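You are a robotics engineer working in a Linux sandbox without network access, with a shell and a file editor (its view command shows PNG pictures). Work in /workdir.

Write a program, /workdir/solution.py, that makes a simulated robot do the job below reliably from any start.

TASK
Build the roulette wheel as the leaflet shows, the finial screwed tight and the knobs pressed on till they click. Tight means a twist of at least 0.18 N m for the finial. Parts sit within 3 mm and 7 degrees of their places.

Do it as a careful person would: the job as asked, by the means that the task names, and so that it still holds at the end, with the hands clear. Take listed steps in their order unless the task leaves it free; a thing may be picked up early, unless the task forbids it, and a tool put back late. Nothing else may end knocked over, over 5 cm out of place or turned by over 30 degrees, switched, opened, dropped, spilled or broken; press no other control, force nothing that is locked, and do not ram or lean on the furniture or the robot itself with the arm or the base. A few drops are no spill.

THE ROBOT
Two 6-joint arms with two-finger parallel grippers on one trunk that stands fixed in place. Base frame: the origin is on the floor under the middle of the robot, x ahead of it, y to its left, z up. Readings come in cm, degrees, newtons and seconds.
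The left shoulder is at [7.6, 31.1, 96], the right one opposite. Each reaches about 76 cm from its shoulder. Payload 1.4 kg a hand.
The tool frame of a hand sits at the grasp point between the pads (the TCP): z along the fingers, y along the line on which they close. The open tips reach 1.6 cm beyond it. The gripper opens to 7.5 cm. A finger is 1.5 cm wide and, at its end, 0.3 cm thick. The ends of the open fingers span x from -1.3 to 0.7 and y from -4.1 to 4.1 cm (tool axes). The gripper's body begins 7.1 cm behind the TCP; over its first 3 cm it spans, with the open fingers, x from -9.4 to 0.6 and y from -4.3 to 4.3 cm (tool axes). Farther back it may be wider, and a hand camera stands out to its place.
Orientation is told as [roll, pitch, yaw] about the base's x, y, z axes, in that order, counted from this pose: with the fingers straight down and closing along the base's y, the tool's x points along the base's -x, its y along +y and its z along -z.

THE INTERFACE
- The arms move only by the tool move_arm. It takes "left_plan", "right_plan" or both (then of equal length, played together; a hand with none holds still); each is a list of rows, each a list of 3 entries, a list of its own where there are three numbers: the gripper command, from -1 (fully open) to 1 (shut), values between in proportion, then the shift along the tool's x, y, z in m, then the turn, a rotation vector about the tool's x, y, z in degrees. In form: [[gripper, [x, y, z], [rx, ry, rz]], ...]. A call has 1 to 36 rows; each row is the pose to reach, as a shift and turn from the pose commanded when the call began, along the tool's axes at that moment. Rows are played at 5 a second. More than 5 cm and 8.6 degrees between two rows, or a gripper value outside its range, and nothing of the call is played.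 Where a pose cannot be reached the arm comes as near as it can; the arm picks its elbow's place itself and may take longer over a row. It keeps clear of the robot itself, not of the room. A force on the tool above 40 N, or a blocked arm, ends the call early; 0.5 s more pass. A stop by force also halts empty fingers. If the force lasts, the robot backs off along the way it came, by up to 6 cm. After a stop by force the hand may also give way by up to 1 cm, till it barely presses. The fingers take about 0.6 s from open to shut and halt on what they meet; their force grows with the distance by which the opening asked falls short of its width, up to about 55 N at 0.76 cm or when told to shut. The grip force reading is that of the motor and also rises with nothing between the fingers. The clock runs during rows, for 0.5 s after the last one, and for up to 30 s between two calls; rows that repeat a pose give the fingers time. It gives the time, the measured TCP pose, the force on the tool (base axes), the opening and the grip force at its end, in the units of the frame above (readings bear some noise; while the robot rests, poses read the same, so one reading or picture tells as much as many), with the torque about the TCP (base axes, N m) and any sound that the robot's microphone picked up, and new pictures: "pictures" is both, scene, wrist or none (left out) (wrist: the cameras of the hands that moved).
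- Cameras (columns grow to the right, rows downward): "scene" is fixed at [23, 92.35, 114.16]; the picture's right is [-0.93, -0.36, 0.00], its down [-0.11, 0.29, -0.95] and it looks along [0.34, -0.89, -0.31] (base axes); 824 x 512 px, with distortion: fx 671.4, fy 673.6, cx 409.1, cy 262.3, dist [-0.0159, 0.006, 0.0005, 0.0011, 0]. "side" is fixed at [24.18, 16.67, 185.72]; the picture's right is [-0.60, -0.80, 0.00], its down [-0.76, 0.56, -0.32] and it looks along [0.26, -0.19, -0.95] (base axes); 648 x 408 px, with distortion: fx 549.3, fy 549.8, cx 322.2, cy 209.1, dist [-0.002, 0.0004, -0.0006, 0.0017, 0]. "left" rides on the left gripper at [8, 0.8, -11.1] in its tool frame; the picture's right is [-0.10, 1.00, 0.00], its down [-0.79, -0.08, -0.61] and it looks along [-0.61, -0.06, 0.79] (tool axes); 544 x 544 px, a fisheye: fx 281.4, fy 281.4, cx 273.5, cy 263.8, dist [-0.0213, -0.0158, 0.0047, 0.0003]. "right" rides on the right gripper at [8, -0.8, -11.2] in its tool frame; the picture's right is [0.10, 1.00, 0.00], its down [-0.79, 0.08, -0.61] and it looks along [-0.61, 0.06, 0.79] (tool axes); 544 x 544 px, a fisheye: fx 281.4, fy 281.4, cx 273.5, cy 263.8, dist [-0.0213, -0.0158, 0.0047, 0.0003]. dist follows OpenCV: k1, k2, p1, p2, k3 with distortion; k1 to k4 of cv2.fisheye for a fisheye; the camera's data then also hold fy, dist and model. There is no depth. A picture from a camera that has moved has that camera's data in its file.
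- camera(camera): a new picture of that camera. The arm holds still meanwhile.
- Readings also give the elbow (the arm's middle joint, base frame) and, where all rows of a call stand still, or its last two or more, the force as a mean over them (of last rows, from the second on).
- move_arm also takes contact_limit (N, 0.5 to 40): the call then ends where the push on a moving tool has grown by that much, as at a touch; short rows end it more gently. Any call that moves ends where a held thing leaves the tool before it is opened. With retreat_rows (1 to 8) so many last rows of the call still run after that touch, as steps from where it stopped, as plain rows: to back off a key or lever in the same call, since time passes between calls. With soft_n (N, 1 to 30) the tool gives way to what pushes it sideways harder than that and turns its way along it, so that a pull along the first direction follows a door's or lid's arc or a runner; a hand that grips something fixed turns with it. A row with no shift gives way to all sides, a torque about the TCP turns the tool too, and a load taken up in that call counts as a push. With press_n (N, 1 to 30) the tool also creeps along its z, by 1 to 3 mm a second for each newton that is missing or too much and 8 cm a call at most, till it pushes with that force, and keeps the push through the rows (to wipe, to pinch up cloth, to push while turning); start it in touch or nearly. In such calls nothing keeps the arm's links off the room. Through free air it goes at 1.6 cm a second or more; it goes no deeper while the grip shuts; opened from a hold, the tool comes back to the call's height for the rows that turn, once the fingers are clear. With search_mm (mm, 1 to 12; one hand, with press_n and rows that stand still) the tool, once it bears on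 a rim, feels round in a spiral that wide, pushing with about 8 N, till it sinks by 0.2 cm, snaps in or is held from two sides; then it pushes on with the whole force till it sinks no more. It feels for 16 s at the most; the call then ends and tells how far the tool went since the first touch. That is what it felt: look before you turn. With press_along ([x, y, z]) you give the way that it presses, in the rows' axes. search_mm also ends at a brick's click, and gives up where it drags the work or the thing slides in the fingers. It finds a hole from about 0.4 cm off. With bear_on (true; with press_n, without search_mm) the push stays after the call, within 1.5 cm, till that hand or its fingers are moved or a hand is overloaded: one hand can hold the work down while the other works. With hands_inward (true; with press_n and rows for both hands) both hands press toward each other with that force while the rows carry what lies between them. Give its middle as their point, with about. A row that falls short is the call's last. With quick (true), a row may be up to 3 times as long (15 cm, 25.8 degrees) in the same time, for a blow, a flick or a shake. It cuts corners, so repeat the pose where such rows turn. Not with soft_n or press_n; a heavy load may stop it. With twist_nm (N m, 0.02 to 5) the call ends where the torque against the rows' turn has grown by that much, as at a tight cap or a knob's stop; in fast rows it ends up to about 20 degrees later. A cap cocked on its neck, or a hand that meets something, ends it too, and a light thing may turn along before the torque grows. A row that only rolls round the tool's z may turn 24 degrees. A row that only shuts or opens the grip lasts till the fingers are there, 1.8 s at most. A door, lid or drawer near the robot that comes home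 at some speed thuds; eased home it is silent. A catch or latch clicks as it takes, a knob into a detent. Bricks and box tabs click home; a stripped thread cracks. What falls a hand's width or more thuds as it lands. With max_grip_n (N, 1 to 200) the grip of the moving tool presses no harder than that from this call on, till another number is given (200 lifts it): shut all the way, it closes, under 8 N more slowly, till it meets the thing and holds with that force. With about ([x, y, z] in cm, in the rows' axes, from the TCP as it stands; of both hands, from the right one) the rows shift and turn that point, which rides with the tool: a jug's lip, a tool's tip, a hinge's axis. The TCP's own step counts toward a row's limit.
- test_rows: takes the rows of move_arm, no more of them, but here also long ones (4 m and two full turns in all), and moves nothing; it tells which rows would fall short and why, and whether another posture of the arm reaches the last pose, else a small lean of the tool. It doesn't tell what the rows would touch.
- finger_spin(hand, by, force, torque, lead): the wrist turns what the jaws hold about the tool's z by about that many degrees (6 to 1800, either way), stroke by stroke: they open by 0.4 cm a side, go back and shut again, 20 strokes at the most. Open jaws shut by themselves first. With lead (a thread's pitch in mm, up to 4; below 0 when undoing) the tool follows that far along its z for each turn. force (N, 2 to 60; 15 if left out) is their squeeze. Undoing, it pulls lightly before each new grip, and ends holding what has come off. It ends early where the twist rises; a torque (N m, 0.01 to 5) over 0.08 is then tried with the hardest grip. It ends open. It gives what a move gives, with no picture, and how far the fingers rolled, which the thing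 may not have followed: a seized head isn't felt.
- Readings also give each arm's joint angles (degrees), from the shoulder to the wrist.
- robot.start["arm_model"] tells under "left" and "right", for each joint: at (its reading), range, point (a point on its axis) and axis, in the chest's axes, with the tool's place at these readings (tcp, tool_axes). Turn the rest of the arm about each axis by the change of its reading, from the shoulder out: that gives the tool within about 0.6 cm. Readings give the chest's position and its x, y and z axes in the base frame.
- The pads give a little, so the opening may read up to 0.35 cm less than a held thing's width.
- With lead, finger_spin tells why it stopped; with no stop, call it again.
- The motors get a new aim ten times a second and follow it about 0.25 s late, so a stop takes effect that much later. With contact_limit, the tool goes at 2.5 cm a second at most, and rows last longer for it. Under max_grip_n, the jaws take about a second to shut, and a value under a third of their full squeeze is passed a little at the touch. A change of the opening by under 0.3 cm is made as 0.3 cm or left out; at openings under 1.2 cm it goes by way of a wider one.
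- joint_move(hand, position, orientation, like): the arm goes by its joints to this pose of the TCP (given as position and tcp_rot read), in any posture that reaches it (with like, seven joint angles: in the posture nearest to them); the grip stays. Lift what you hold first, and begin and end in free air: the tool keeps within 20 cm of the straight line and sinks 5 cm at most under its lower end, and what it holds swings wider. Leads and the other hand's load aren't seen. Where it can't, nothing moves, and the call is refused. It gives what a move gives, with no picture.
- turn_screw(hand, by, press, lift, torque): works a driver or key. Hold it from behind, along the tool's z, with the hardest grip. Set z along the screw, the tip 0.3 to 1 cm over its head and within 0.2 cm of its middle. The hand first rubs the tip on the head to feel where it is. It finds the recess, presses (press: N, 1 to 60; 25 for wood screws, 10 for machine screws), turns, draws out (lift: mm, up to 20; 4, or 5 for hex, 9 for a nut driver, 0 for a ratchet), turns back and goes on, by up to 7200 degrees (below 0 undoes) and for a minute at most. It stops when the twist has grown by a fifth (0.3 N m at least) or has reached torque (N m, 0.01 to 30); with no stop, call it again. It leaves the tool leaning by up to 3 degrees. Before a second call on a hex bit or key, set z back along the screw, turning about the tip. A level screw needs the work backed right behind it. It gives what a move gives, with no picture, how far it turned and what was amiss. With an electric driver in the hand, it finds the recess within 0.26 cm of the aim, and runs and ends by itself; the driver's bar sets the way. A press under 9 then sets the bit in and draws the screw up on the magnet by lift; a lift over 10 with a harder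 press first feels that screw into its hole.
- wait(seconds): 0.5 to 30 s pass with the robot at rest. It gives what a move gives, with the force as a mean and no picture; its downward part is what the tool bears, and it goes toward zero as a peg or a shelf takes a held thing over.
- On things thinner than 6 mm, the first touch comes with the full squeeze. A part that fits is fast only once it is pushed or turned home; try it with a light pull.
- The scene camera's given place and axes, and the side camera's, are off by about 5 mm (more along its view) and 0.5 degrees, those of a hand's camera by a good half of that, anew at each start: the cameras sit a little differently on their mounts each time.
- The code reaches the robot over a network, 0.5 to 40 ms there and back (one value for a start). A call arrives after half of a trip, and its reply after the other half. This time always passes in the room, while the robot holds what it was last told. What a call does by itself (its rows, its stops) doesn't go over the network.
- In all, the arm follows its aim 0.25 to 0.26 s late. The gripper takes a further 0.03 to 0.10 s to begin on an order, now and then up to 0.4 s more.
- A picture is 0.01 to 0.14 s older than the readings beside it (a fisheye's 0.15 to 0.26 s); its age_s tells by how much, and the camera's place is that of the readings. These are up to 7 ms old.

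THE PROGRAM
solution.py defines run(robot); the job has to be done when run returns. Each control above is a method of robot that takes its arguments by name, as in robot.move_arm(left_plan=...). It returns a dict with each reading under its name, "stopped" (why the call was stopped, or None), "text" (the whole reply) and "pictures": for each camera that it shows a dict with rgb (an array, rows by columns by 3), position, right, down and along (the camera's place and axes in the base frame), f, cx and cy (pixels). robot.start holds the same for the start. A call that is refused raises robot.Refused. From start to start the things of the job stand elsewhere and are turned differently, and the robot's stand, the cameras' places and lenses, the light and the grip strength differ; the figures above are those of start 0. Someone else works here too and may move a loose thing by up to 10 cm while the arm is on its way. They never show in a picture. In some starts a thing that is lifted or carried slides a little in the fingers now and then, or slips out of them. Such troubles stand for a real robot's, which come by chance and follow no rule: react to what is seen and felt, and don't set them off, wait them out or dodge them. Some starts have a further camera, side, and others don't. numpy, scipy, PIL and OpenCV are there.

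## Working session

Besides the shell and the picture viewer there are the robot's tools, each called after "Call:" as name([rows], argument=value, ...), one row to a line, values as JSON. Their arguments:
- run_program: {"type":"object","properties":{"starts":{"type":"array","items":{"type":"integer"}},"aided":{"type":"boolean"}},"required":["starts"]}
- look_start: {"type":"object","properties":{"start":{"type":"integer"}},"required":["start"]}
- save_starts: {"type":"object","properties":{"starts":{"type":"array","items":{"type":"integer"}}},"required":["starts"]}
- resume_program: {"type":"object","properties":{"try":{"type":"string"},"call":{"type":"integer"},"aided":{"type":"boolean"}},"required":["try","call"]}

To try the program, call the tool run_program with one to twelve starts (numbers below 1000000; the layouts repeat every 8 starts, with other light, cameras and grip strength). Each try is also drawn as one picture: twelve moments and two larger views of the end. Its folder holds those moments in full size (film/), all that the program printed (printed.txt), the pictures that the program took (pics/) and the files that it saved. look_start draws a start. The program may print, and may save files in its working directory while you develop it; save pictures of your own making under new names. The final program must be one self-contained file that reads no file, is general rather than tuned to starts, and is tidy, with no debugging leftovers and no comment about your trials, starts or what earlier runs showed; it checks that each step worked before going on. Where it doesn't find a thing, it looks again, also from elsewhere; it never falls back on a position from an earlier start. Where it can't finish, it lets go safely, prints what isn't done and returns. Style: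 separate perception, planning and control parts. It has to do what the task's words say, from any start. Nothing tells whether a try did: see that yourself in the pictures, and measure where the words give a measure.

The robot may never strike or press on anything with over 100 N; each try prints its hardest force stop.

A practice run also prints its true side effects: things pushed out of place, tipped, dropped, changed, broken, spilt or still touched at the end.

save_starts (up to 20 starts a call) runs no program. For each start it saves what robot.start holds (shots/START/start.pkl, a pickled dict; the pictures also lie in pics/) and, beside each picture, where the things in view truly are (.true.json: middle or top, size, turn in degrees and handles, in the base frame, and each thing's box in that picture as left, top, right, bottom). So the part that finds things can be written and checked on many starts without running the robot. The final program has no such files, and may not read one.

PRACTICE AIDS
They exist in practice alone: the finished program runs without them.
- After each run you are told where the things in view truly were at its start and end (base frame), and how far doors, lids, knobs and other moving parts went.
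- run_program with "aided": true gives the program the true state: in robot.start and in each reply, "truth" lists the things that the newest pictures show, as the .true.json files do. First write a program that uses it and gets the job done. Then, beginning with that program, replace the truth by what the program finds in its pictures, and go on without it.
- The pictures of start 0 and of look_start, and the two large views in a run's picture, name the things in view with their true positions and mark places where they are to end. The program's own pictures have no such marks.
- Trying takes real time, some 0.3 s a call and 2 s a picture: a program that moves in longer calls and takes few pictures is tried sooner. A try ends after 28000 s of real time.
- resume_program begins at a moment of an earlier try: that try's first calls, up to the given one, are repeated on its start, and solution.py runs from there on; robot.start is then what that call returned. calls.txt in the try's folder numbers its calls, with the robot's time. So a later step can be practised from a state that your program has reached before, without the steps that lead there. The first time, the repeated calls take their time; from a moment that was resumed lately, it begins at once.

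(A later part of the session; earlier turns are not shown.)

```bash
cd /workdir; cat src/00_head* src/10_geometry* src/20_models*
```

```text
"""Builds the roulette wheel with two arms, guided by the hand cameras.

Lengths are in cm and angles in radians; a pose is a 4 x 4 matrix in the base frame.
The file has five parts: geometry, models, perception, planning and control.
"""
import itertools
import math
from dataclasses import dataclass, field
from functools import cached_property, lru_cache

import cv2
import numpy as np
from scipy.spatial import ConvexHull
from scipy.spatial.transform import Rotation

DEG = math.pi / 180
SIDES = ("left", "right")
UP = np.array([0.0, 0.0, 1.0])


class Trouble(Exception):
    """A step cannot be done as things stand."""
# ======================================================================================
# Geometry
# ======================================================================================

def rot_x(angle):
    c, s = math.cos(angle), math.sin(angle)
    return np.array([[1, 0, 0], [0, c, -s], [0, s, c]])


def rot_y(angle):
    c, s = math.cos(angle), math.sin(angle)
    return np.array([[c, 0, s], [0, 1, 0], [-s, 0, c]])


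def rot_z(angle):
    c, s = math.cos(angle), math.sin(angle)
    return np.array([[c, -s, 0], [s, c, 0], [0, 0, 1]])


def rotation(vector):
    return cv2.Rodrigues(np.asarray(vector, float))[0]


def rotation_vector(matrix):
    cosine = (np.trace(matrix) - 1) / 2
    if cosine < -0.9:
        return Rotation.from_matrix(matrix).as_rotvec()
    axis = np.array([matrix[2, 1] - matrix[1, 2], matrix[0, 2] - matrix[2, 0], matrix[1, 0] - matrix[0, 1]]) / 2
    sine = math.sqrt(axis @ axis)
    return axis * (math.atan2(sine, cosine) / sine) if sine > 1e-12 else axis


def frame(place=(0, 0, 0), axes=None):
    pose = np.eye(4)
    pose[:3, 3] = place
    if axes is not None:
        pose[:3, :3] = axes
    return pose


def upright(place, yaw=0.0):
    return frame(place, rot_z(yaw))


def inverse(pose):
    return frame(-pose[:3, 3] @ pose[:3, :3], pose[:3, :3].T)


def carry(pose, points):
    """Takes points from the pose's own axes to the outer ones."""
    return np.asarray(points) @ pose[:3, :3].T + pose[:3, 3]


def localise(pose, points):
    """Takes points from the outer axes to the pose's own."""
    return (np.asarray(points) - pose[:3, 3]) @ pose[:3, :3]


def nudged(pose, step):
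    """Shifts a pose by step[:3] and turns it about its origin by step[3:], in the outer axes."""
    return frame(pose[:3, 3] + step[:3], rotation(step[3:]) @ pose[:3, :3])


def step_between(start, end):
    return np.concatenate([end[:3, 3] - start[:3, 3], rotation_vector(end[:3, :3] @ start[:3, :3].T)])


def shifted(pose, shift):
    return frame(pose[:3, 3] + shift, pose[:3, :3])


def raised(pose, height):
    return shifted(pose, height * UP)


def swung(pose, centre, angle):
    """Turns a pose about the vertical through a point."""
    return upright(centre, angle) @ shifted(pose, -np.asarray(centre))


def yaw_of(pose):
    return math.atan2(pose[1, 0] - pose[0, 1], pose[0, 0] + pose[1, 1])


def tilt_of(pose):
    return math.acos(min(1.0, max(-1.0, pose[2, 2])))


def wrapped(angle, period=2 * math.pi):
    return (angle + period / 2) % period - period / 2


def heading(vector):
    return math.atan2(vector[1], vector[0])


def direction(angle):
    return np.array([math.cos(angle), math.sin(angle), 0.0])


def length(vector):
    return float(np.linalg.norm(vector))


def unit(vectors):
    return vectors / (np.linalg.norm(vectors, axis=-1, keepdims=True) + 1e-12)


def apart(first, second):
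    """The level distance between two poses."""
    return length(first[:2, 3] - second[:2, 3])


def spread(shift, height, tilt, yaw):
    """The covariance of a pose that is known to within these amounts."""
    return np.diag(np.square([shift, shift, height, tilt, tilt, yaw]))


def spread_in(axes, deviations):
    """The covariance of a pose from its six deviations along and about the given axes."""
    both = np.kron(np.eye(2), axes)
    return both @ np.diag(np.square(deviations)) @ both.T


# ---- solids --------------------------------------------------------------------------
# A solid tells how far points are from it and which lines of sight it cuts, and it gives
# the edges seen from an eye as rows of (point, tangent, colour step across the edge).
# Its lumps are sets of points whose hulls together make up its silhouette.

ANY_STEP = (0, 0, 0)


def edge_rows(points, tangents, step=ANY_STEP):
    rows = np.empty((len(points), 9))
    rows[:, :3], rows[:, 3:6], rows[:, 6:] = points, tangents, step
    return rows


def line_edge(start, end, spacing, step=ANY_STEP):
    start, end = np.asarray(start, float), np.asarray(end, float)
    count = max(1, round(length(end - start) / spacing) - 1)
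    along = np.arange(1, count + 1)[:, None] / (count + 1)
    return edge_rows(start + along * (end - start), unit(end - start), step)


def ring_edge(radius, height, spacing, step=ANY_STEP):
    angles = np.linspace(0, 2 * math.pi, int(np.clip(2 * math.pi * radius / spacing, 8, 140)), endpoint=False)
    c, s = np.cos(angles), np.sin(angles)
    return edge_rows(np.c_[radius * c, radius * s, height + 0 * c], np.c_[-s, c, 0 * c], step)


class Lathe:
    """A solid of revolution. Its outline of (radius, height) runs outward along the bottom.

    rings are the corners of the outline that show as edges, limbs those that show only against
    the background, and flanks the stretches that do so.
    """

    def __init__(self, outline, rings=(), flanks=(), limbs=()):
        self.outline = np.array(outline, float)
        self.rings, self.flanks, self.limbs = rings, flanks, limbs
        self.radius, self.top = self.outline.max(axis=0)
        self.bottom = self.outline[:, 1].min()
        self.cell = 0.02 if self.radius < 4 else 0.04
        self.corners = np.vstack([ring_edge(radius, height, 1.5)[:, :3] for radius, height in self.outline])
        self.lumps = [np.vstack([ring_edge(radius, height, 0.3 + radius / 8)[:, :3] for radius, height in pair])
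                      for pair in zip(self.outline, self.outline[1:]) if pair[1][1] > pair[0][1]]

    @cached_property
    def grid(self):
        corners = np.round(((self.outline - (0, self.bottom - 1)) / self.cell) * 16).astype(np.int32)
        solid = np.zeros(corners.max(axis=0)[::-1] // 16 + round(1 / self.cell), np.uint8)
        cv2.fillPoly(solid, [corners], 1, shift=4)
        outside, inside = (cv2.distanceTransform(part, cv2.DIST_L2, 0) for part in (1 - solid, solid))
        return (outside - np.maximum(inside - 1, 0)) * self.cell

    def distance(self, points):
        rows, columns = self.grid.shape
        column = np.hypot(points[..., 0], points[..., 1]) / self.cell
        row = (points[..., 2] - self.bottom + 1) / self.cell
        near_column, near_row = np.minimum(column, columns - 1), np.clip(row, 0, rows - 1)
        near = self.grid[(near_row + 0.5).astype(int), (near_column + 0.5).astype(int)]
        beyond = np.hypot(column - near_column, row - near_row) * self.cell
        return np.where(beyond > 0, np.maximum(np.hypot(near, beyond), beyond + 0.98), near)

    def cuts(self, points, eye, margin):
        rays = eye - points
        far = np.linalg.norm(rays, axis=1)
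        rays /= far[:, None]
        half = (self.top - self.bottom) / 2
        offset = points - (0, 0, self.bottom + half)
        middle = -(offset * rays).sum(axis=1)
        chord = np.sqrt(np.maximum(middle ** 2 - (offset ** 2).sum(axis=1) + self.radius ** 2 + half ** 2 + 0.3, 0))
        travelled, far = np.maximum(middle - chord, 0.12), np.minimum(far, middle + chord)
        cut = np.zeros(len(points), bool)
        live = np.flatnonzero(travelled < far)
        for _ in range(40):
            if not len(live):
                break
            free = self.distance(points[live] + travelled[live, None] * rays[live]) - margin
            cut[live] = free < 0
            travelled[live] += np.maximum(free, 0.1)
            live = live[(free >= 0) & (travelled[live] < far[live])]
        return cut

    def edges(self, eye, spacing):
        found = [ring_edge(*self.outline[index], spacing) for index in self.rings]
        for index in self.limbs:
            rows = ring_edge(*self.outline[index], spacing)
            out = unit(rows[:, :2]) @ eye[:2] - self.outline[index, 0]
            facing = [rise * out > run * (eye[2] - rows[:, 2])
                      for run, rise in np.diff(self.outline[index - 1:index + 2], axis=0)]
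            found.append(rows[facing[0] != facing[1]])
        for index in self.flanks:
            (low_r, low_z), (high_r, high_z) = self.outline[index:index + 2]
            cosine = (low_r + (high_r - low_r) * (eye[2] - low_z) / (high_z - low_z)) / (length(eye[:2]) + 1e-9)
            if abs(cosine) < 0.9:
                for side in (-1, 1):
                    out = direction(heading(eye) + side * math.acos(cosine))
                    found.append(line_edge(low_r * out + low_z * UP, high_r * out + high_z * UP, spacing))
        return found


class Convex:
    """The hull of some corners; lines are the pairs of corners that show as edges."""

    def __init__(self, corners, lines=()):
        self.corners, self.lines = np.array(corners, float), lines
        self.planes = np.unique(ConvexHull(self.corners).equations.round(6), axis=0)
        self.box, self.lumps = (self.corners.min(axis=0), self.corners.max(axis=0)), [self.corners]

    def distance(self, points):
        beyond = np.linalg.norm(points - np.clip(points, *self.box), axis=-1)
        faces = (points @ self.planes[:, :3].T + self.planes[:, 3]).max(axis=-1)
        return np.where(faces > 0, np.maximum(faces, beyond), faces)

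    def cuts(self, points, eye, margin):
        here = points @ self.planes[:, :3].T + self.planes[:, 3] - margin
        there = self.planes[:, :3] @ eye + self.planes[:, 3] - margin
        crossing = here / (here - there + 1e-12)
        enter = np.where(here > 0, np.where(there > 0, np.inf, crossing), 0).max(axis=1)
        leave = np.where((here <= 0) & (there > 0), crossing, 1).min(axis=1)
        return enter < leave

    def edges(self, eye, spacing):
        return [line_edge(self.corners[a], self.corners[b], spacing) for a, b in self.lines]


def box(xs, ys, zs, lines=()):
    return Convex(list(itertools.product(xs, ys, zs)), lines)


class Shape:
    """A thing made of placed solids; marks(spacing) gives further edges on its surface."""

    def __init__(self, solids, marks=None):
        self.solids = [item if isinstance(item, tuple) else (item, np.eye(4)) for item in solids]
        self.marks = marks
        self.corners = np.vstack([carry(place, solid.corners) for solid, place in self.solids])
        self.lumps = [carry(place, lump) for solid, place in self.solids for lump in solid.lumps]
        self.extent = np.linalg.norm(self.corners, axis=1).max()

    def distance(self, points):
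        return np.min([solid.distance(localise(place, points)) for solid, place in self.solids], axis=0)

    def cuts(self, points, eye, margin):
        return np.any([solid.cuts(localise(place, points), localise(place, eye), margin)
                       for solid, place in self.solids], axis=0)

    def edges(self, eye, spacing):
        """The edges that the shape itself does not hide from the eye."""
        found = list(self.marks(spacing)) if self.marks else []
        for solid, place in self.solids:
            for rows in solid.edges(localise(place, eye), spacing):
                found.append(edge_rows(carry(place, rows[:, :3]), rows[:, 3:6] @ place[:3, :3].T, rows[:, 6:]))
        rows = np.vstack(found)
        return rows[~self.cuts(rows[:, :3], eye, -0.015)]
# ======================================================================================
# Models of the parts and of the robot. A part's origin is the middle of its underside.
# ======================================================================================

SLOT_RADIUS, SLOT_HEIGHT = 11.0, 3.93
SLOTS = [upright(SLOT_RADIUS * direction(k * 45 * DEG) + SLOT_HEIGHT * UP, (45 * k + 90 * (1 - k % 2)) * DEG)
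         for k in range(8)]
PINS = [4.55 * direction(k * 90 * DEG) for k in range(4)]


def rectangle_edges(place, half_length, half_width, spacing, step=ANY_STEP):
    corners = carry(place, np.array([[1, 1, 0], [-1, 1, 0], [-1, -1, 0], [1, -1, 0]]) * (half_length, half_width, 0))
    return [line_edge(a, b, spacing, step) for a, b in zip(corners, np.roll(corners, -1, axis=0))]


def bowl_rings(spacing):
    return [ring_edge(9.37, 3.58, spacing, (1, 0, 0.5)), ring_edge(12.66, 4.03, spacing, (-1, 0, -1)),
            ring_edge(14.18, 5.71, 2 * spacing, (1, 0, 1)), ring_edge(14.71, 5.71, 2 * spacing, (-1, 0, -1))]


def bowl_slots(spacing):
    return [edge for slot in SLOTS for edge in
            rectangle_edges(raised(slot, 0.04), 0.6, 0.3, min(spacing, 0.2), (1, 0, 0))
            + rectangle_edges(raised(slot, 0.04), 0.95, 0.61, min(spacing, 0.3))]


BOWL_BODY = Lathe([(0, 0), (15.15, 0), (15.15, 5.3), (14.8, 5.65), (14.0, 5.65), (12.7, 3.98), (9.4, 3.54),
                   (9.4, 1.1), (0.6, 1.1), (0.6, 4.0), (0.4, 4.3), (0, 4.3)])
BOWL_RINGS, BOWL_SLOTS = Shape([BOWL_BODY], bowl_rings), Shape([BOWL_BODY], bowl_slots)
BOWL = Shape([BOWL_BODY], lambda spacing: bowl_rings(spacing) + bowl_slots(spacing))

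DEFLECTOR = Shape([
    Convex([(x, y, z) for z in (0.89, 1.57) for x, y in
            ((1.3, 0), (0.45, 0.6), (-0.45, 0.6), (-1.3, 0), (-0.45, -0.6), (0.45, -0.6))]
           + [(0.4, 0, 1.95), (-0.4, 0, 1.95)],
           [(6, 7), (7, 8), (8, 9), (9, 10), (10, 11), (11, 6), (12, 13), (12, 6), (12, 7), (12, 11),
            (13, 8), (13, 9), (13, 10)]),
    box((-0.55, 0.55), (-0.25, 0.25), (0, 0.9))])

BEARING = Shape([Lathe([(0.64, 0), (1.6, 0), (1.6, 1.0), (0.64, 1.0)], rings=(1, 2, 3), flanks=(1,))],
                lambda spacing: [ring_edge(1.35, 1.01, spacing, (0, 0, 1)), ring_edge(0.94, 1.01, spacing, (0, 0, -1))])

ROTOR = Shape([Lathe([(0, 0), (9.05, 0), (9.05, 1.3), (5.48, 1.52), (1.53, 2.58), (1.53, 4.37), (0.35, 4.37),
                      (0.35, 9.15), (0.39, 9.15), (0.39, 9.97), (0.28, 10.1), (0, 10.1)],
                     rings=(2, 4, 5, 10), flanks=(4, 6, 8))],
              lambda spacing: [ring_edge(5.48, 1.53, spacing, (-1, 0, -1))])

TURRET = Shape([Lathe([(0.42, 0), (1.6, 0), (1.6, 0.35), (1.18, 0.66), (0.96, 2.8), (1.2, 3.0), (1.2, 3.4), (0.42, 3.4)],
                      rings=(1, 2, 3, 6, 7), flanks=(3, 5))])

CROSS = Shape([Lathe([(0.51, 0), (1.2, 0), (1.2, 1.17), (0.51, 1.17)], rings=(1, 2, 3), flanks=(1,))]
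              + [(solid, upright(pin, heading(pin))) for pin in PINS for solid in (
                  box((-3.4, -0.55), (-0.265, 0.265), (0.03, 0.49), [(1, 5), (3, 7), (0, 4), (2, 6)]),
                  Lathe([(0, 0), (0.565, 0), (0.565, 0.5), (0.21, 0.5), (0.21, 1.33), (0, 1.33)],
                        rings=(1, 2, 4), flanks=(3,)))])

FINIAL = Shape([Lathe([(0, 0), (1.3, 0), (1.3, 1.36), (0.3, 2.15), (0.57, 2.76), (0.18, 3.4), (0, 3.4)],
                      rings=(1, 2, 5), flanks=(1, 2, 4), limbs=(4,))])

KNOB = Shape([Lathe([(0, 0), (0.745, 0), (0.75, 1.11), (0.665, 1.5), (0.36, 1.8), (0, 1.8)],
                    rings=(1,), flanks=(1, 2, 3), limbs=(2, 3, 4))])

TRAY_HOLES = [upright((x, y, 1.0)) for x in (-6.9, -2.3, 2.3, 6.9) for y in (-2.5, 2.5)]
TRAY = Shape([box((-8.8, 8.8), (-4.2, 4.2), (0, 1.59), [(1, 3), (3, 7), (7, 5), (5, 1), (0, 2), (2, 6), (6, 4), (4, 0)])])


@dataclass(eq=False)
class Kind:
    """A kind of part: it is gripped across width, the finger tips at tip_height over its origin.

    grip_turns are the hand's possible yaws relative to the part; a round part has none.
    """
    name: str
    shape: Shape
    width: float = 0.0
    tip_height: float = 0.0
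    grip_turns: tuple = ()

    @property
    def opening(self):
        return self.width + 1.4


@dataclass(eq=False)
class Thing:
    kind: Kind
    pose: np.ndarray


A_DEFLECTOR = Kind("deflector", DEFLECTOR, 1.2, 1.02, (0, 180 * DEG))
A_BEARING = Kind("bearing", BEARING, 3.2, 0.2)
A_ROTOR = Kind("rotor", ROTOR, 0.7, 6.3)
A_TURRET = Kind("turret", TURRET, 2.4, 1.2)
A_CROSS = Kind("cross", CROSS, 2.4, 0.25, tuple(k * DEG for k in (45, 135, 225, 315)))
A_FINIAL = Kind("finial", FINIAL, 2.6, 0.3)
A_KNOB = Kind("knob", KNOB, 1.5, 0.3)
A_BOWL, A_TRAY = Kind("bowl", BOWL), Kind("tray", TRAY)

# ---- the hand, in the tool's axes ------------------------------------------------------

OPEN, FINGER_FRONT, FINGER_TIP = 7.5, 0.55, 1.65
FINGER_BACK = [(0.334, 1.37), (0.555, 0.17), (0.73, -0.93), (1.027, -1.73), (1.53, -2.93), (2.19, -4.53)]


def finger_slant(z):
    return -0.58 - 0.89 * (FINGER_TIP - z)


def finger_piece(side, sections):
    return Convex([(x, side * y, z) for z, thickness in sections
                   for x in (FINGER_FRONT, finger_slant(z)) for y in (0.03, 0.03 + thickness)])


FINGER_PIECES = [(side, finger_piece(side, sections)) for side in (-1, 1)
                 for sections in ([(FINGER_TIP, 0.3), (-0.8, 0.735)], [(-0.8, 0.735), (-6.5, 3.0)])]


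def fingers(gap):
    return Shape([(piece, frame((0, side * gap / 2, 0))) for side, piece in FINGER_PIECES])


class FingerLines:
    """The outline of the open fingers as their own camera sees it."""

    def __init__(self, gap):
        self.gap = gap

    def edges(self, eye, spacing):
        found = []
        for side in (-1, 1):
            back = [(FINGER_FRONT + 0.02, y, z) for y, z in FINGER_BACK]
            lines = [(a, b, spacing) for a, b in zip(back, back[1:])]
            lines += [((-1.24, 0.06, 1.27), (-3.36, 0.06, -1.83), spacing),
                      ((FINGER_FRONT, 0.06, 0.9), (FINGER_FRONT, 0.06, -4.1), spacing),
                      ((FINGER_FRONT, 0.08, FINGER_TIP), (FINGER_FRONT, 0.28, FINGER_TIP), 0.05)]
            for *ends, pace in lines:
                found.append(line_edge(*(np.add(ends, (0, self.gap / 2, 0)) * (1, side, 1)), pace))
        return np.vstack(found)


@lru_cache(maxsize=64)
def hand_balls(gap):
    """Balls (x, y, z, radius) that cover the hand, its camera and the camera's bracket."""
    balls = [(x, side * (gap / 2 + y), z, 0.03 + 0.06 * (FINGER_TIP - z))
             for thickness, z in [(0.3, FINGER_TIP), (0.43, 0.9), *FINGER_BACK[1:], (2.15, -6.5)]
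             for x in np.linspace(finger_slant(z), FINGER_FRONT, 3 if z > -2 else 5)
             for y in ((0.1, thickness) if z > -1 else (thickness,)) for side in (-1, 1)]
    balls += [(x, y, -8.6, 2.0) for x in (-8.2, -5.6, -3.0, -0.6) for y in (-3.0, 0, 3.0)]
    balls += [(8, y, -11.1, 1.9) for y in (-0.8, 0.8)]
    return np.array(balls + [(5, 0, -13, 2), (1.5, 0, -14, 2), (-4.4, 0, -12, 3.6), (-4.4, 0, -16.6, 4.2)])


# ---- the arm ---------------------------------------------------------------------------

UPPER_ARM, FOREARM, WRIST_LINK = 26.4, np.array([24.5, 0.0, 6.0]), 7.4
SHOULDER_OUT, HAND_OFFSET = 2.0, np.array([4.4, 0.0, 16.63])
FLANGE_TO_TOOL = np.array([[0.0, 0, 1], [0, 1, 0], [-1, 0, 0]])
HAND_DOWN = np.diag([-1.0, 1, -1])
JOINT_LOW = np.array([-140, -86, -70, -86, -86, -116]) * DEG
JOINT_HIGH = np.array([140, 116, 83, 86, 86, 116]) * DEG
PLATE = Shape([box((-8, 16), (-42, 42), (79, 85.2))])


def hand_axes(yaw, lean=0.0):
    """Fingers down and closing across the yaw, their tips leaning out along it."""
    return rot_z(yaw) @ rot_y(-lean) @ HAND_DOWN


def arm_points(base, joints):
    """The shoulder, elbow, pitch joint and wrist, and the tool's axes."""
    swing = rot_z(joints[0])
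    shoulder = base + swing[:, 0] * SHOULDER_OUT
    elbow = shoulder + swing @ rot_y(joints[1])[:, 2] * UPPER_ARM
    pitch = elbow + swing @ rot_y(joints[1] + joints[2]) @ FOREARM
    axes = swing @ rot_y(joints[1] + joints[2] + joints[3])
    wrist = pitch + axes[:, 0] * WRIST_LINK
    return shoulder, elbow, pitch, wrist, axes @ rot_z(joints[4]) @ rot_x(joints[5]) @ FLANGE_TO_TOOL


def tool_pose(base, joints):
    *_, wrist, axes = arm_points(base, joints)
    return frame(wrist + axes @ HAND_OFFSET, axes)


def joints_for(base, pose):
    """The joint angles, elbow up, that put the tool at a pose; None if it is too far."""
    wrist = pose[:3, 3] - pose[:3, :3] @ HAND_OFFSET - base
    swing = heading(wrist)
    axes = rot_z(-swing) @ pose[:3, :3] @ FLANGE_TO_TOOL.T
    pitch = math.atan2(-axes[2, 0], axes[0, 0])
    out = math.hypot(wrist[0], wrist[1]) - SHOULDER_OUT - WRIST_LINK * math.cos(pitch)
    up = wrist[2] + WRIST_LINK * math.sin(pitch)
    forearm = math.hypot(FOREARM[0], FOREARM[2])
    cosine = (out ** 2 + up ** 2 - UPPER_ARM ** 2 - forearm ** 2) / (2 * UPPER_ARM * forearm)
    if abs(cosine) > 1:
        return None
    bend = math.acos(cosine)
    shoulder = math.atan2(out, up) - math.atan2(forearm * math.sin(bend), UPPER_ARM + forearm * cosine)
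    elbow = bend - math.atan2(FOREARM[0], FOREARM[2])
    return np.array([swing, shoulder, elbow, pitch - shoulder - elbow,
                     math.asin(min(1.0, max(-1.0, axes[1, 0]))), math.atan2(-axes[1, 2], axes[1, 1])])


def arm_balls(base, joints):
    """Balls that cover the forearm and the wrist with its motor."""
    _, elbow, pitch, wrist, _ = arm_points(base, joints)
    outward = (rot_z(joints[0]) @ rot_y(joints[1:4].sum()))[:, 2]
    centres = [*np.linspace(elbow, pitch, 6), wrist + 3.5 * outward, wrist + 7 * outward]
    return np.c_[centres, [4.5] * 6 + [4, 4]]
```

```bash
cd /workdir; cat src/30_vision* src/35_calibration*
```

```text
# ======================================================================================
# Perception
# ======================================================================================

class View:
    """A picture of a hand's fisheye camera; pose is where that camera is believed to be."""

    ORIENTATIONS = 8

    def __init__(self, picture, pose):
        self.rgb, self.pose = picture["rgb"], pose
        self.focal = np.array([picture["f"], picture.get("fy", picture["f"])])
        self.centre = np.array([picture["cx"], picture["cy"]])
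        self.lens = np.array(picture["dist"], float)
        self.hand, self.blockers, self.cloth = None, [], None

    @property
    def eye(self):
        return self.pose[:3, 3]

    def _bend(self, angle):
        square = np.minimum(angle * angle, 2.5)
        return 1 + square * (self.lens[0] + square * (self.lens[1] + square * (self.lens[2] + square * self.lens[3])))

    def project(self, points):
        local = localise(self.pose, points)
        across = np.hypot(local[..., 0], local[..., 1]) + 1e-12
        angle = np.arctan2(across, local[..., 2])
        return local[..., :2] * (angle * self._bend(angle) / across)[..., None] * self.focal + self.centre

    def rays(self, pixels):
        offset = (np.asarray(pixels, float) - self.centre) / self.focal
        bent = np.linalg.norm(offset, axis=-1) + 1e-12
        angle = bent
        for _ in range(6):
            angle = bent / self._bend(angle)
        local = np.concatenate([offset * (np.sin(angle) / bent)[..., None], np.cos(angle)[..., None]], axis=-1)
        return local @ self.pose[:3, :3].T

    def on_level(self, pixels, height):
        rays = self.rays(pixels)
        return self.eye + rays * ((height - self.eye[2]) / np.minimum(rays[..., 2], -0.02))[..., None]

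    def shows(self, points, blockers=()):
        """Which points lie in the picture, above the hand's body and behind no blocker."""
        pixels = self.project(points)
        offset = pixels - self.centre
        seen = (np.linalg.norm(offset, axis=1) < 1.02 * self.focal[0]) & (offset[:, 1] < 0.3 * self.focal[1])
        seen &= (pixels > 4).all(axis=1) & (pixels[:, 0] < self.rgb.shape[1] - 5)
        for shape, pose, margin in itertools.chain(self.blockers, blockers):
            if seen.any():
                seen[seen] = ~shape.cuts(localise(pose, points[seen]), localise(pose, self.eye), margin)
        return seen

    @cached_property
    def tones(self):
        """Lightness, redness and yellowness, each relative to the brightness round about."""
        smooth = cv2.GaussianBlur(self.rgb.astype(np.float32), (0, 0), 0.6)
        mix = np.float32([[1 / 3, 1 / 3, 1 / 3], [1.5, -1.5, 0], [0.75, 0.75, -1.5]])
        return cv2.transform(smooth, mix), cv2.GaussianBlur(smooth.mean(axis=2), (0, 0), 3) + 12

    @cached_property
    def edge_maps(self):
        """For each orientation, how surely an edge with that normal passes by each pixel."""
        tones, level = self.tones
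        across, down = (cv2.Sobel(tones, cv2.CV_32F, *order, scale=1 / 8) / level[..., None]
                        for order in ((1, 0), (0, 1)))
        uneven, skew = (across ** 2 - down ** 2).sum(axis=2), 2 * (across * down).sum(axis=2)
        uneven, skew = (cv2.GaussianBlur(part, (0, 0), 0.7) for part in (uneven, skew))
        size = np.hypot(uneven, skew) + 1e-9
        strength = size / (size + 0.05 ** 2)
        strength *= np.sqrt(size / cv2.dilate(size, np.ones((5, 5), np.uint8)))
        angles = np.arange(self.ORIENTATIONS) * 2 * math.pi / self.ORIENTATIONS
        return np.float32([strength * np.maximum((uneven * math.cos(a) + skew * math.sin(a)) / size, 0) ** 3
                           for a in angles])

    @cached_property
    def hues(self):
        """Red and blue relative to green, and green itself, all as logarithms."""
        logs = np.log(cv2.GaussianBlur(self.rgb.astype(np.float32), (0, 0), 0.9) + 8)
        return cv2.transform(logs, np.float32([[1, -1, 0], [0, -1, 1], [0, 1, 0]]))

    @cached_property
    def oddness(self):
        """From 0 to 1, how unlike the table top round about each pixel is."""
        coarse = cv2.resize(self.hues, None, fx=0.25, fy=0.25, interpolation=cv2.INTER_AREA)
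        usual = np.float32([*self.cloth, 0])
        for _ in range(4):
            like = np.exp(-np.square(coarse[..., :2] - usual[:2]).sum(axis=2, keepdims=True) / 0.012) + 1e-12
            usual = (like * coarse).sum(axis=(0, 1)) / like.sum()
            usual[:2] = np.clip(usual[:2], self.cloth - 0.08, self.cloth + 0.08)
        like = np.exp(-np.square(coarse[..., :2] - usual[:2]).sum(axis=2) / 0.025)
        local = cv2.GaussianBlur(like[..., None] * coarse, (0, 0), 5) + 0.02 * usual
        local /= cv2.GaussianBlur(like, (0, 0), 5)[..., None] + 0.02
        change = self.hues - cv2.resize(local, self.hues.shape[1::-1])
        far = np.square(change[..., :2] / 0.13).sum(axis=2) + np.square(np.maximum(change[..., 2], 0) / 0.35)
        return far ** 2 / (1 + far ** 2)

    def crossings(self, pixels, normals, steps, reach):
        """The offsets and strengths of the four strongest edges along each normal."""
        pace = 0.5 if reach < 6 else 1.0
        offsets = np.arange(-reach - 1, reach + 1.01, pace)
        line = pixels[:, None] + normals[:, None] * offsets[:, None]
        sideways = 1.2 * normals[:, None, ::-1] * (-1, 1)
        tones, level = self.tones
        profile = sum(sample(tones, line + k * sideways) for k in (-1, 0, 1)) / 3
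        slope = (profile[:, 2:] - profile[:, :-2]) / (2 * pace)
        strength = np.linalg.norm(slope, axis=2) * ((slope * steps[:, None]).sum(axis=2) >= 0)
        before, peak, after = strength[:, :-2], strength[:, 1:-1], strength[:, 2:]
        places = offsets[2:-2] + pace * 0.5 * (before - after) / np.minimum(before - 2 * peak + after, -1e-9)
        peak = peak * ((peak > before) & (peak >= after)) / sample(level, line[:, 2:-2])
        best = np.argsort(-peak, axis=1)[:, :4]
        return np.take_along_axis(places, best, 1), np.take_along_axis(peak, best, 1)


def sample(image, pixels, blend=cv2.INTER_CUBIC):
    pixels = pixels.astype(np.float32)
    return cv2.remap(image, pixels[..., 0], pixels[..., 1], blend, borderMode=cv2.BORDER_REPLICATE)


class Outline:
    """The edges of a shape at a pose as they would show in a view."""

    def __init__(self, view, shape, pose, blockers=()):
        spacing = 3.0 * length(view.eye - pose[:3, 3]) / view.focal[0]
        rows = shape.edges(localise(pose, view.eye), spacing)
        points = carry(pose, rows[:, :3])
        seen = view.shows(points, blockers)
        self.share = seen.mean()
        self.view, self.pose, self.rows, self.points = view, pose, rows[seen], points[seen]
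        self.pixels = view.project(self.points)
        tangents = unit(view.project(self.points + 0.01 * self.rows[:, 3:6] @ pose[:3, :3].T) - self.pixels)
        self.normals = tangents[:, ::-1] * (-1, 1)

    def __len__(self):
        return len(self.points)

    def slopes(self):
        """How each pixel moves with a nudge of the pose: an array of points x 2 x 6."""
        by_shift = np.stack([self.view.project(self.points + 1e-3 * axis) - self.pixels for axis in np.eye(3)], 2) * 1e3
        lever = (self.points - self.pose[:3, 3])[:, None]
        return np.concatenate([by_shift, np.cross(lever, by_shift)], axis=2)

    def best_shift(self, reach):
        """The shift in the picture at which the outline lies best on edges, and how well."""
        maps = self.view.edge_maps
        count, rows, columns = maps.shape
        kinds = np.round(np.arctan2(self.normals[:, 1], self.normals[:, 0]) / math.pi * count).astype(int) % count
        total = np.zeros((2 * reach + 1,) * 2, np.float32)
        for kind, (u, v) in zip(kinds, np.round(self.pixels).astype(int) - reach):
            patch = maps[kind, max(v, 0):v + len(total), max(u, 0):u + len(total)]
            top, left = max(-v, 0), max(-u, 0)
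            total[top:top + patch.shape[0], left:left + patch.shape[1]] += patch
        total = cv2.GaussianBlur(total, (0, 0), 0.8) / len(self)
        offsets = np.arange(-reach, reach + 1)
        total *= 1 - 0.1 * (offsets ** 2 + offsets[:, None] ** 2) / reach ** 2
        v, u = np.unravel_index(total.argmax(), total.shape)
        return np.array([u - reach, v - reach], float), float(total[v, u])


@dataclass
class Match:
    """A shape fitted to a picture. score is the share of its visible edges that were found."""
    pose: np.ndarray
    score: float = 0.0
    share: float = 0.0
    information: np.ndarray = field(default_factory=lambda: np.zeros((6, 6)))
    outline: Outline = None
    weights: np.ndarray = None
    errors: np.ndarray = None


def search(view, shape, pose, doubt, blockers=(), yaws=(0.0,)):
    """Slides and turns the outline over the picture, as far as the doubt allows."""
    best = Match(pose)
    for yaw in yaws:
        outline = Outline(view, shape, nudged(pose, [0, 0, 0, 0, 0, yaw]), blockers)
        if len(outline) < 8:
            continue
        slope = outline.slopes().mean(axis=0)[:, :3]
        blur = slope @ doubt[:3, :3] @ slope.T
        shift, score = outline.best_shift(int(np.clip(2.5 * math.sqrt(np.linalg.eigvalsh(blur)[1]), 3, 70)))
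        if score > best.score:
            best = Match(shifted(outline.pose, doubt[:3, :3] @ slope.T @ np.linalg.solve(blur, shift)), score)
    return best


def refine(view, shape, pose, doubt, blockers=(), expected=None, reaches=(5, 3, 2)):
    """Draws the outline onto the nearest edges; the doubt is about the expected pose."""
    expected = pose if expected is None else expected
    prior = np.linalg.inv(doubt)
    for reach in reaches:
        outline = Outline(view, shape, pose, blockers)
        if len(outline) < 8:
            return Match(pose)
        slopes = np.einsum("nk,nkj->nj", outline.normals, outline.slopes())
        offsets, strengths = view.crossings(outline.pixels, outline.normals, outline.rows[:, 6:], reach)
        trust = strengths ** 2.5 / (strengths ** 2 + 0.05 ** 2) / np.sqrt(strengths.max(axis=1, keepdims=True) + 1e-9)
        pull, step = prior @ step_between(pose, expected), np.zeros(6)
        for width in np.geomspace(0.5 * reach, max(0.6, 0.2 * reach), 8):
            errors = offsets - (slopes @ step)[:, None]
            weights = trust * np.exp(-0.5 * (errors / width) ** 2)
            weights /= weights.sum(axis=1, keepdims=True) + 0.15
            weighted = slopes.T * (0.6 / width ** 2)
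            information = (weighted * weights.sum(axis=1)) @ slopes
            step = np.linalg.solve(information + prior, weighted @ (weights * offsets).sum(axis=1) + pull)
        pose = nudged(pose, step)
    found = weights.sum(axis=1)
    errors = (weights * offsets).sum(axis=1) / (found + 1e-9)
    return Match(pose, float(found.mean() / 0.87), outline.share, information, outline, found, errors)


def locate(view, shape, expected, doubt, blockers=(), yaws=(0.0,)):
    rough = search(view, shape, expected, doubt, blockers, yaws)
    return refine(view, shape, rough.pose, doubt, blockers, expected) if rough.score else rough
# ---- where the hands truly are -------------------------------------------------------

class ArmModel:
    """Turns an arm's readings into the true pose of its hand and camera, and back."""

    # Joint offsets, joint gains, sag of three joints, three link lengths, tool shift, base shift.
    DEVIATIONS = np.concatenate([[3 * DEG] * 6, [0.007] * 6, [0.6 * DEG] * 3, [0.008] * 3, [0.1] * 3, [0.2] * 3])

    def __init__(self, base, mount):
        self.base, self.mount = base, mount
        self.errors = np.zeros(len(self.DEVIATIONS))
        self.cloth = None

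    def hand(self, joints, errors=None):
        offsets, gains, sag, stretch, tool, base = np.split(self.errors if errors is None else errors,
                                                            (6, 12, 15, 18, 21))
        true = joints + offsets + gains * joints
        true[1:4] += sag * (math.sin(joints[1]), math.cos(joints[1] + joints[2]), math.cos(joints[1:4].sum()))
        *points, axes = arm_points(self.base + base, true)
        return frame(points[-1] + stretch @ np.diff(points, axis=0) + axes @ (HAND_OFFSET + tool), axes)

    def joints(self, pose):
        """The readings at which the hand is truly at a pose; None if it is out of reach."""
        wanted = joints = joints_for(self.base, pose)
        for _ in range(3):
            reached = None if joints is None else joints_for(self.base, self.hand(joints))
            if reached is None:
                return None
            joints = joints + wanted - reached
        return joints

    def sight_fingers(self, shots):
        """Finds the camera's true place on the hand from pictures of the fingers."""
        doubt = spread(0.35, 0.35, 0.25 * DEG, 0.25 * DEG)
        prior = np.linalg.inv(doubt)
        matches = [locate(View(shot.picture, self.mount), FingerLines(shot.gap), np.eye(4), doubt) for shot in shots]
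        matches = [match for match in matches if match.score > 0.55]
        if not matches:
            raise Trouble("a hand camera does not show its fingers")
        steps = np.array([step_between(np.eye(4), match.pose) for match in matches])
        usual = np.argsort(np.linalg.norm(steps - np.median(steps, axis=0), axis=1))[:max(1, len(steps) * 4 // 5)]
        total = prior + sum(matches[k].information for k in usual)
        step = np.linalg.solve(total, sum((matches[k].information + prior) @ steps[k] for k in usual))
        self.mount = inverse(nudged(np.eye(4), step)) @ self.mount


@dataclass
class Shot:
    """A picture with the readings beside it."""
    model: ArmModel
    picture: dict
    joints: np.ndarray
    gap: float

    def view(self):
        hand = self.model.hand(self.joints)
        view = View(self.picture, hand @ self.model.mount)
        view.hand, view.blockers = hand, [(fingers(self.gap), hand, 0.08), (PLATE, np.eye(4), 0.5)]
        view.cloth = self.model.cloth
        return view


class Sighting:
    """The bowl as one shot shows it, relative to the hand."""

    NOISE = spread(0.06, 0.04, 0.12 * DEG, 0.16 * DEG)

    def __init__(self, shot, view, match):
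        self.model, self.joints = shot.model, shot.joints
        self.hand_in_bowl = inverse(match.pose) @ view.hand
        to_hand = np.eye(6)
        to_hand[:3, 3:] = np.cross(np.eye(3), view.hand[:3, 3] - match.pose[:3, 3]).T
        own = np.linalg.inv(match.information / 5 + np.linalg.inv(spread(3, 3, 0.2, 0.2)))
        self.weight = np.linalg.inv(np.linalg.cholesky(to_hand @ own @ to_hand.T + self.NOISE))
        self.bowl = match.pose


@dataclass
class Calibration:
    errors: dict
    bowls: list
    misfits: list
    cost: float


def calibrate(sightings, stands):
    """Fits the arms' errors so that the bowl stands still and level.

    stands numbers, for each sighting, the place where the bowl then stood. Gives the errors
    of each arm, the bowl's pose at each stand, and how badly each sighting fits.
    """
    models = list(dict.fromkeys(sighting.model for sighting in sightings))
    size, deviations = len(ArmModel.DEVIATIONS), ArmModel.DEVIATIONS
    first = [sightings[stands.index(stand)].bowl for stand in range(max(stands) + 1)]
    values = np.concatenate([model.errors / deviations for model in models]
                            + [[*bowl[:2, 3], yaw_of(bowl)] for bowl in first] + [[first[0][2, 3]]])
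    free = size * len(models)
    prior = np.where(np.arange(len(values)) < free, 1.0, 1e-6)

    def misfit(sighting, own):
        hand = sighting.model.hand(sighting.joints, own[:size] * deviations)
        x, y, yaw, height = own[size:]
        seen = yaw_of(sighting.bowl)
        bowl = upright((x, y, height), seen + wrapped(yaw - seen, 90 * DEG))
        return sighting.weight @ step_between(hand, bowl @ sighting.hand_in_bowl)

    for attempt in range(4):
        normal, pull, misfits = np.diag(prior), -prior * values * (prior == 1), []
        for sighting, stand in zip(sightings, stands):
            used = np.r_[size * models.index(sighting.model) + np.arange(size), free + 3 * stand + np.arange(3), -1]
            errors = misfit(sighting, values[used])
            slopes = np.array([misfit(sighting, values[used] + 1e-4 * axis) - errors for axis in np.eye(len(used))]) * 1e4
            weight = 1 / (1 + errors @ errors / 25) if attempt else 1
            normal[np.ix_(used, used)] += weight * slopes @ slopes.T
            pull[used] -= weight * slopes @ errors
            misfits.append(length(errors))
        values = values + np.linalg.solve(normal, pull)
    bowls = [upright((x, y, values[-1]), yaw) for x, y, yaw in values[free:-1].reshape(-1, 3)]
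    errors = {model: values[size * k:size * (k + 1)] * deviations for k, model in enumerate(models)}
    cost = values[:free] @ values[:free] + 25 * np.log1p(np.square(misfits) / 25).sum()
    return Calibration(errors, bowls, misfits, cost)


def calibrate_allowing_a_move(sightings):
    """As calibrate; if the sightings disagree, the bowl may have been moved between two of them."""
    count = len(sightings)
    still = calibrate(sightings, [0] * count)
    if max(still.misfits) < 6:
        return still
    moved = [calibrate(sightings, [0] * first + [1] * (count - first)) for first in range(1, count)]
    return min([still] + moved, key=lambda result: result.cost + 20 * len(result.bowls))


# ---- finding the bowl ----------------------------------------------------------------

def spot_bowl(view):
    """Seeks the bowl's light ring anywhere in a view, at any depth; gives its rough pose."""
    half, pace = 150, 0.012
    steps = np.arange(-half, half + 1) * pace
    rays = np.dstack([*np.meshgrid(steps, steps), -np.ones((len(steps),) * 2)])
    points = view.eye + 30 * rays
    seen = view.shows(points[::3, ::3].reshape(-1, 3)).reshape(points[::3, ::3].shape[:2]).astype(np.uint8)
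    seen = cv2.erode(cv2.resize(seen, rays.shape[:2]), np.ones((5, 5), np.uint8))
    tones, level = (sample(image, view.project(points), cv2.INTER_LINEAR) for image in view.tones)
    warmth = cv2.GaussianBlur((tones[..., 0] + 0.7 * tones[..., 2]) / (level + 10), (0, 0), 1)
    slopes = [cv2.Sobel(warmth, cv2.CV_32F, *order, scale=1 / 8) for order in ((1, 0), (0, 1))]
    slopes = [part * seen / (np.hypot(*slopes) + 0.04) for part in slopes]
    best = (0.0, None)
    for depth in np.geomspace(17, 48, 28):
        inner, outer = 9.37 / (depth + 0.45) / pace, 12.66 / depth / pace
        x, y = np.meshgrid(*[np.arange(-int(outer) - 3, int(outer) + 4, dtype=np.float32)] * 2)
        radius = np.hypot(x, y) + 1e-6
        rings = (np.exp(-(radius - inner) ** 2 / 3) / inner - np.exp(-(radius - outer) ** 2 / 3) / outer) / (38 * radius)
        score = sum(cv2.filter2D(part, -1, (rings * axis).astype(np.float32), borderType=cv2.BORDER_CONSTANT)
                    for part, axis in zip(slopes, (x, y)))
        at = np.unravel_index(score.argmax(), score.shape)
        if score[at] > best[0]:
            best = (score[at], upright(view.eye + depth * rays[at] - 4.03 * UP))
    return best


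def fit_bowl(view, expected, doubt, blockers=(), yaw_known=True):
    """Fits the bowl by its rings first and then by its slots."""
    rough = search(view, BOWL_RINGS, expected, doubt, blockers)
    pose = refine(view, BOWL_RINGS, rough.pose, doubt, blockers, expected, (10, 5, 3)).pose
    turns = np.arange(-6, 7, 1.5) if yaw_known else np.arange(-45, 45, 1.5)
    outlines = [Outline(view, BOWL_SLOTS, pose @ upright((0, 0, 0), turn * DEG), blockers) for turn in turns]
    pose = max(outlines, key=lambda outline: outline.best_shift(2)[1] if len(outline) else 0).pose
    return refine(view, BOWL, pose, doubt, blockers, reaches=(4, 2.5, 2))


def sight_bowl(shot, expected=None):
    """The bowl in a shot of an arm whose errors are not yet known; None if it does not show well."""
    view, doubt = shot.view(), spread(1.5, 1.5, 4 * DEG, 0.5)
    for pose in [expected, None][expected is None:]:
        pose = spot_bowl(view)[1] if pose is None else pose
        match = fit_bowl(view, pose, doubt, yaw_known=False) if pose is not None else Match(pose)
        distance = length(view.eye - match.pose[:3, 3]) if match.score else np.inf
        if match.score > 0.75 and match.share > 0.3 and distance < 60 and tilt_of(match.pose) < 11 * DEG:
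            return Sighting(shot, view, match)
    return None
```

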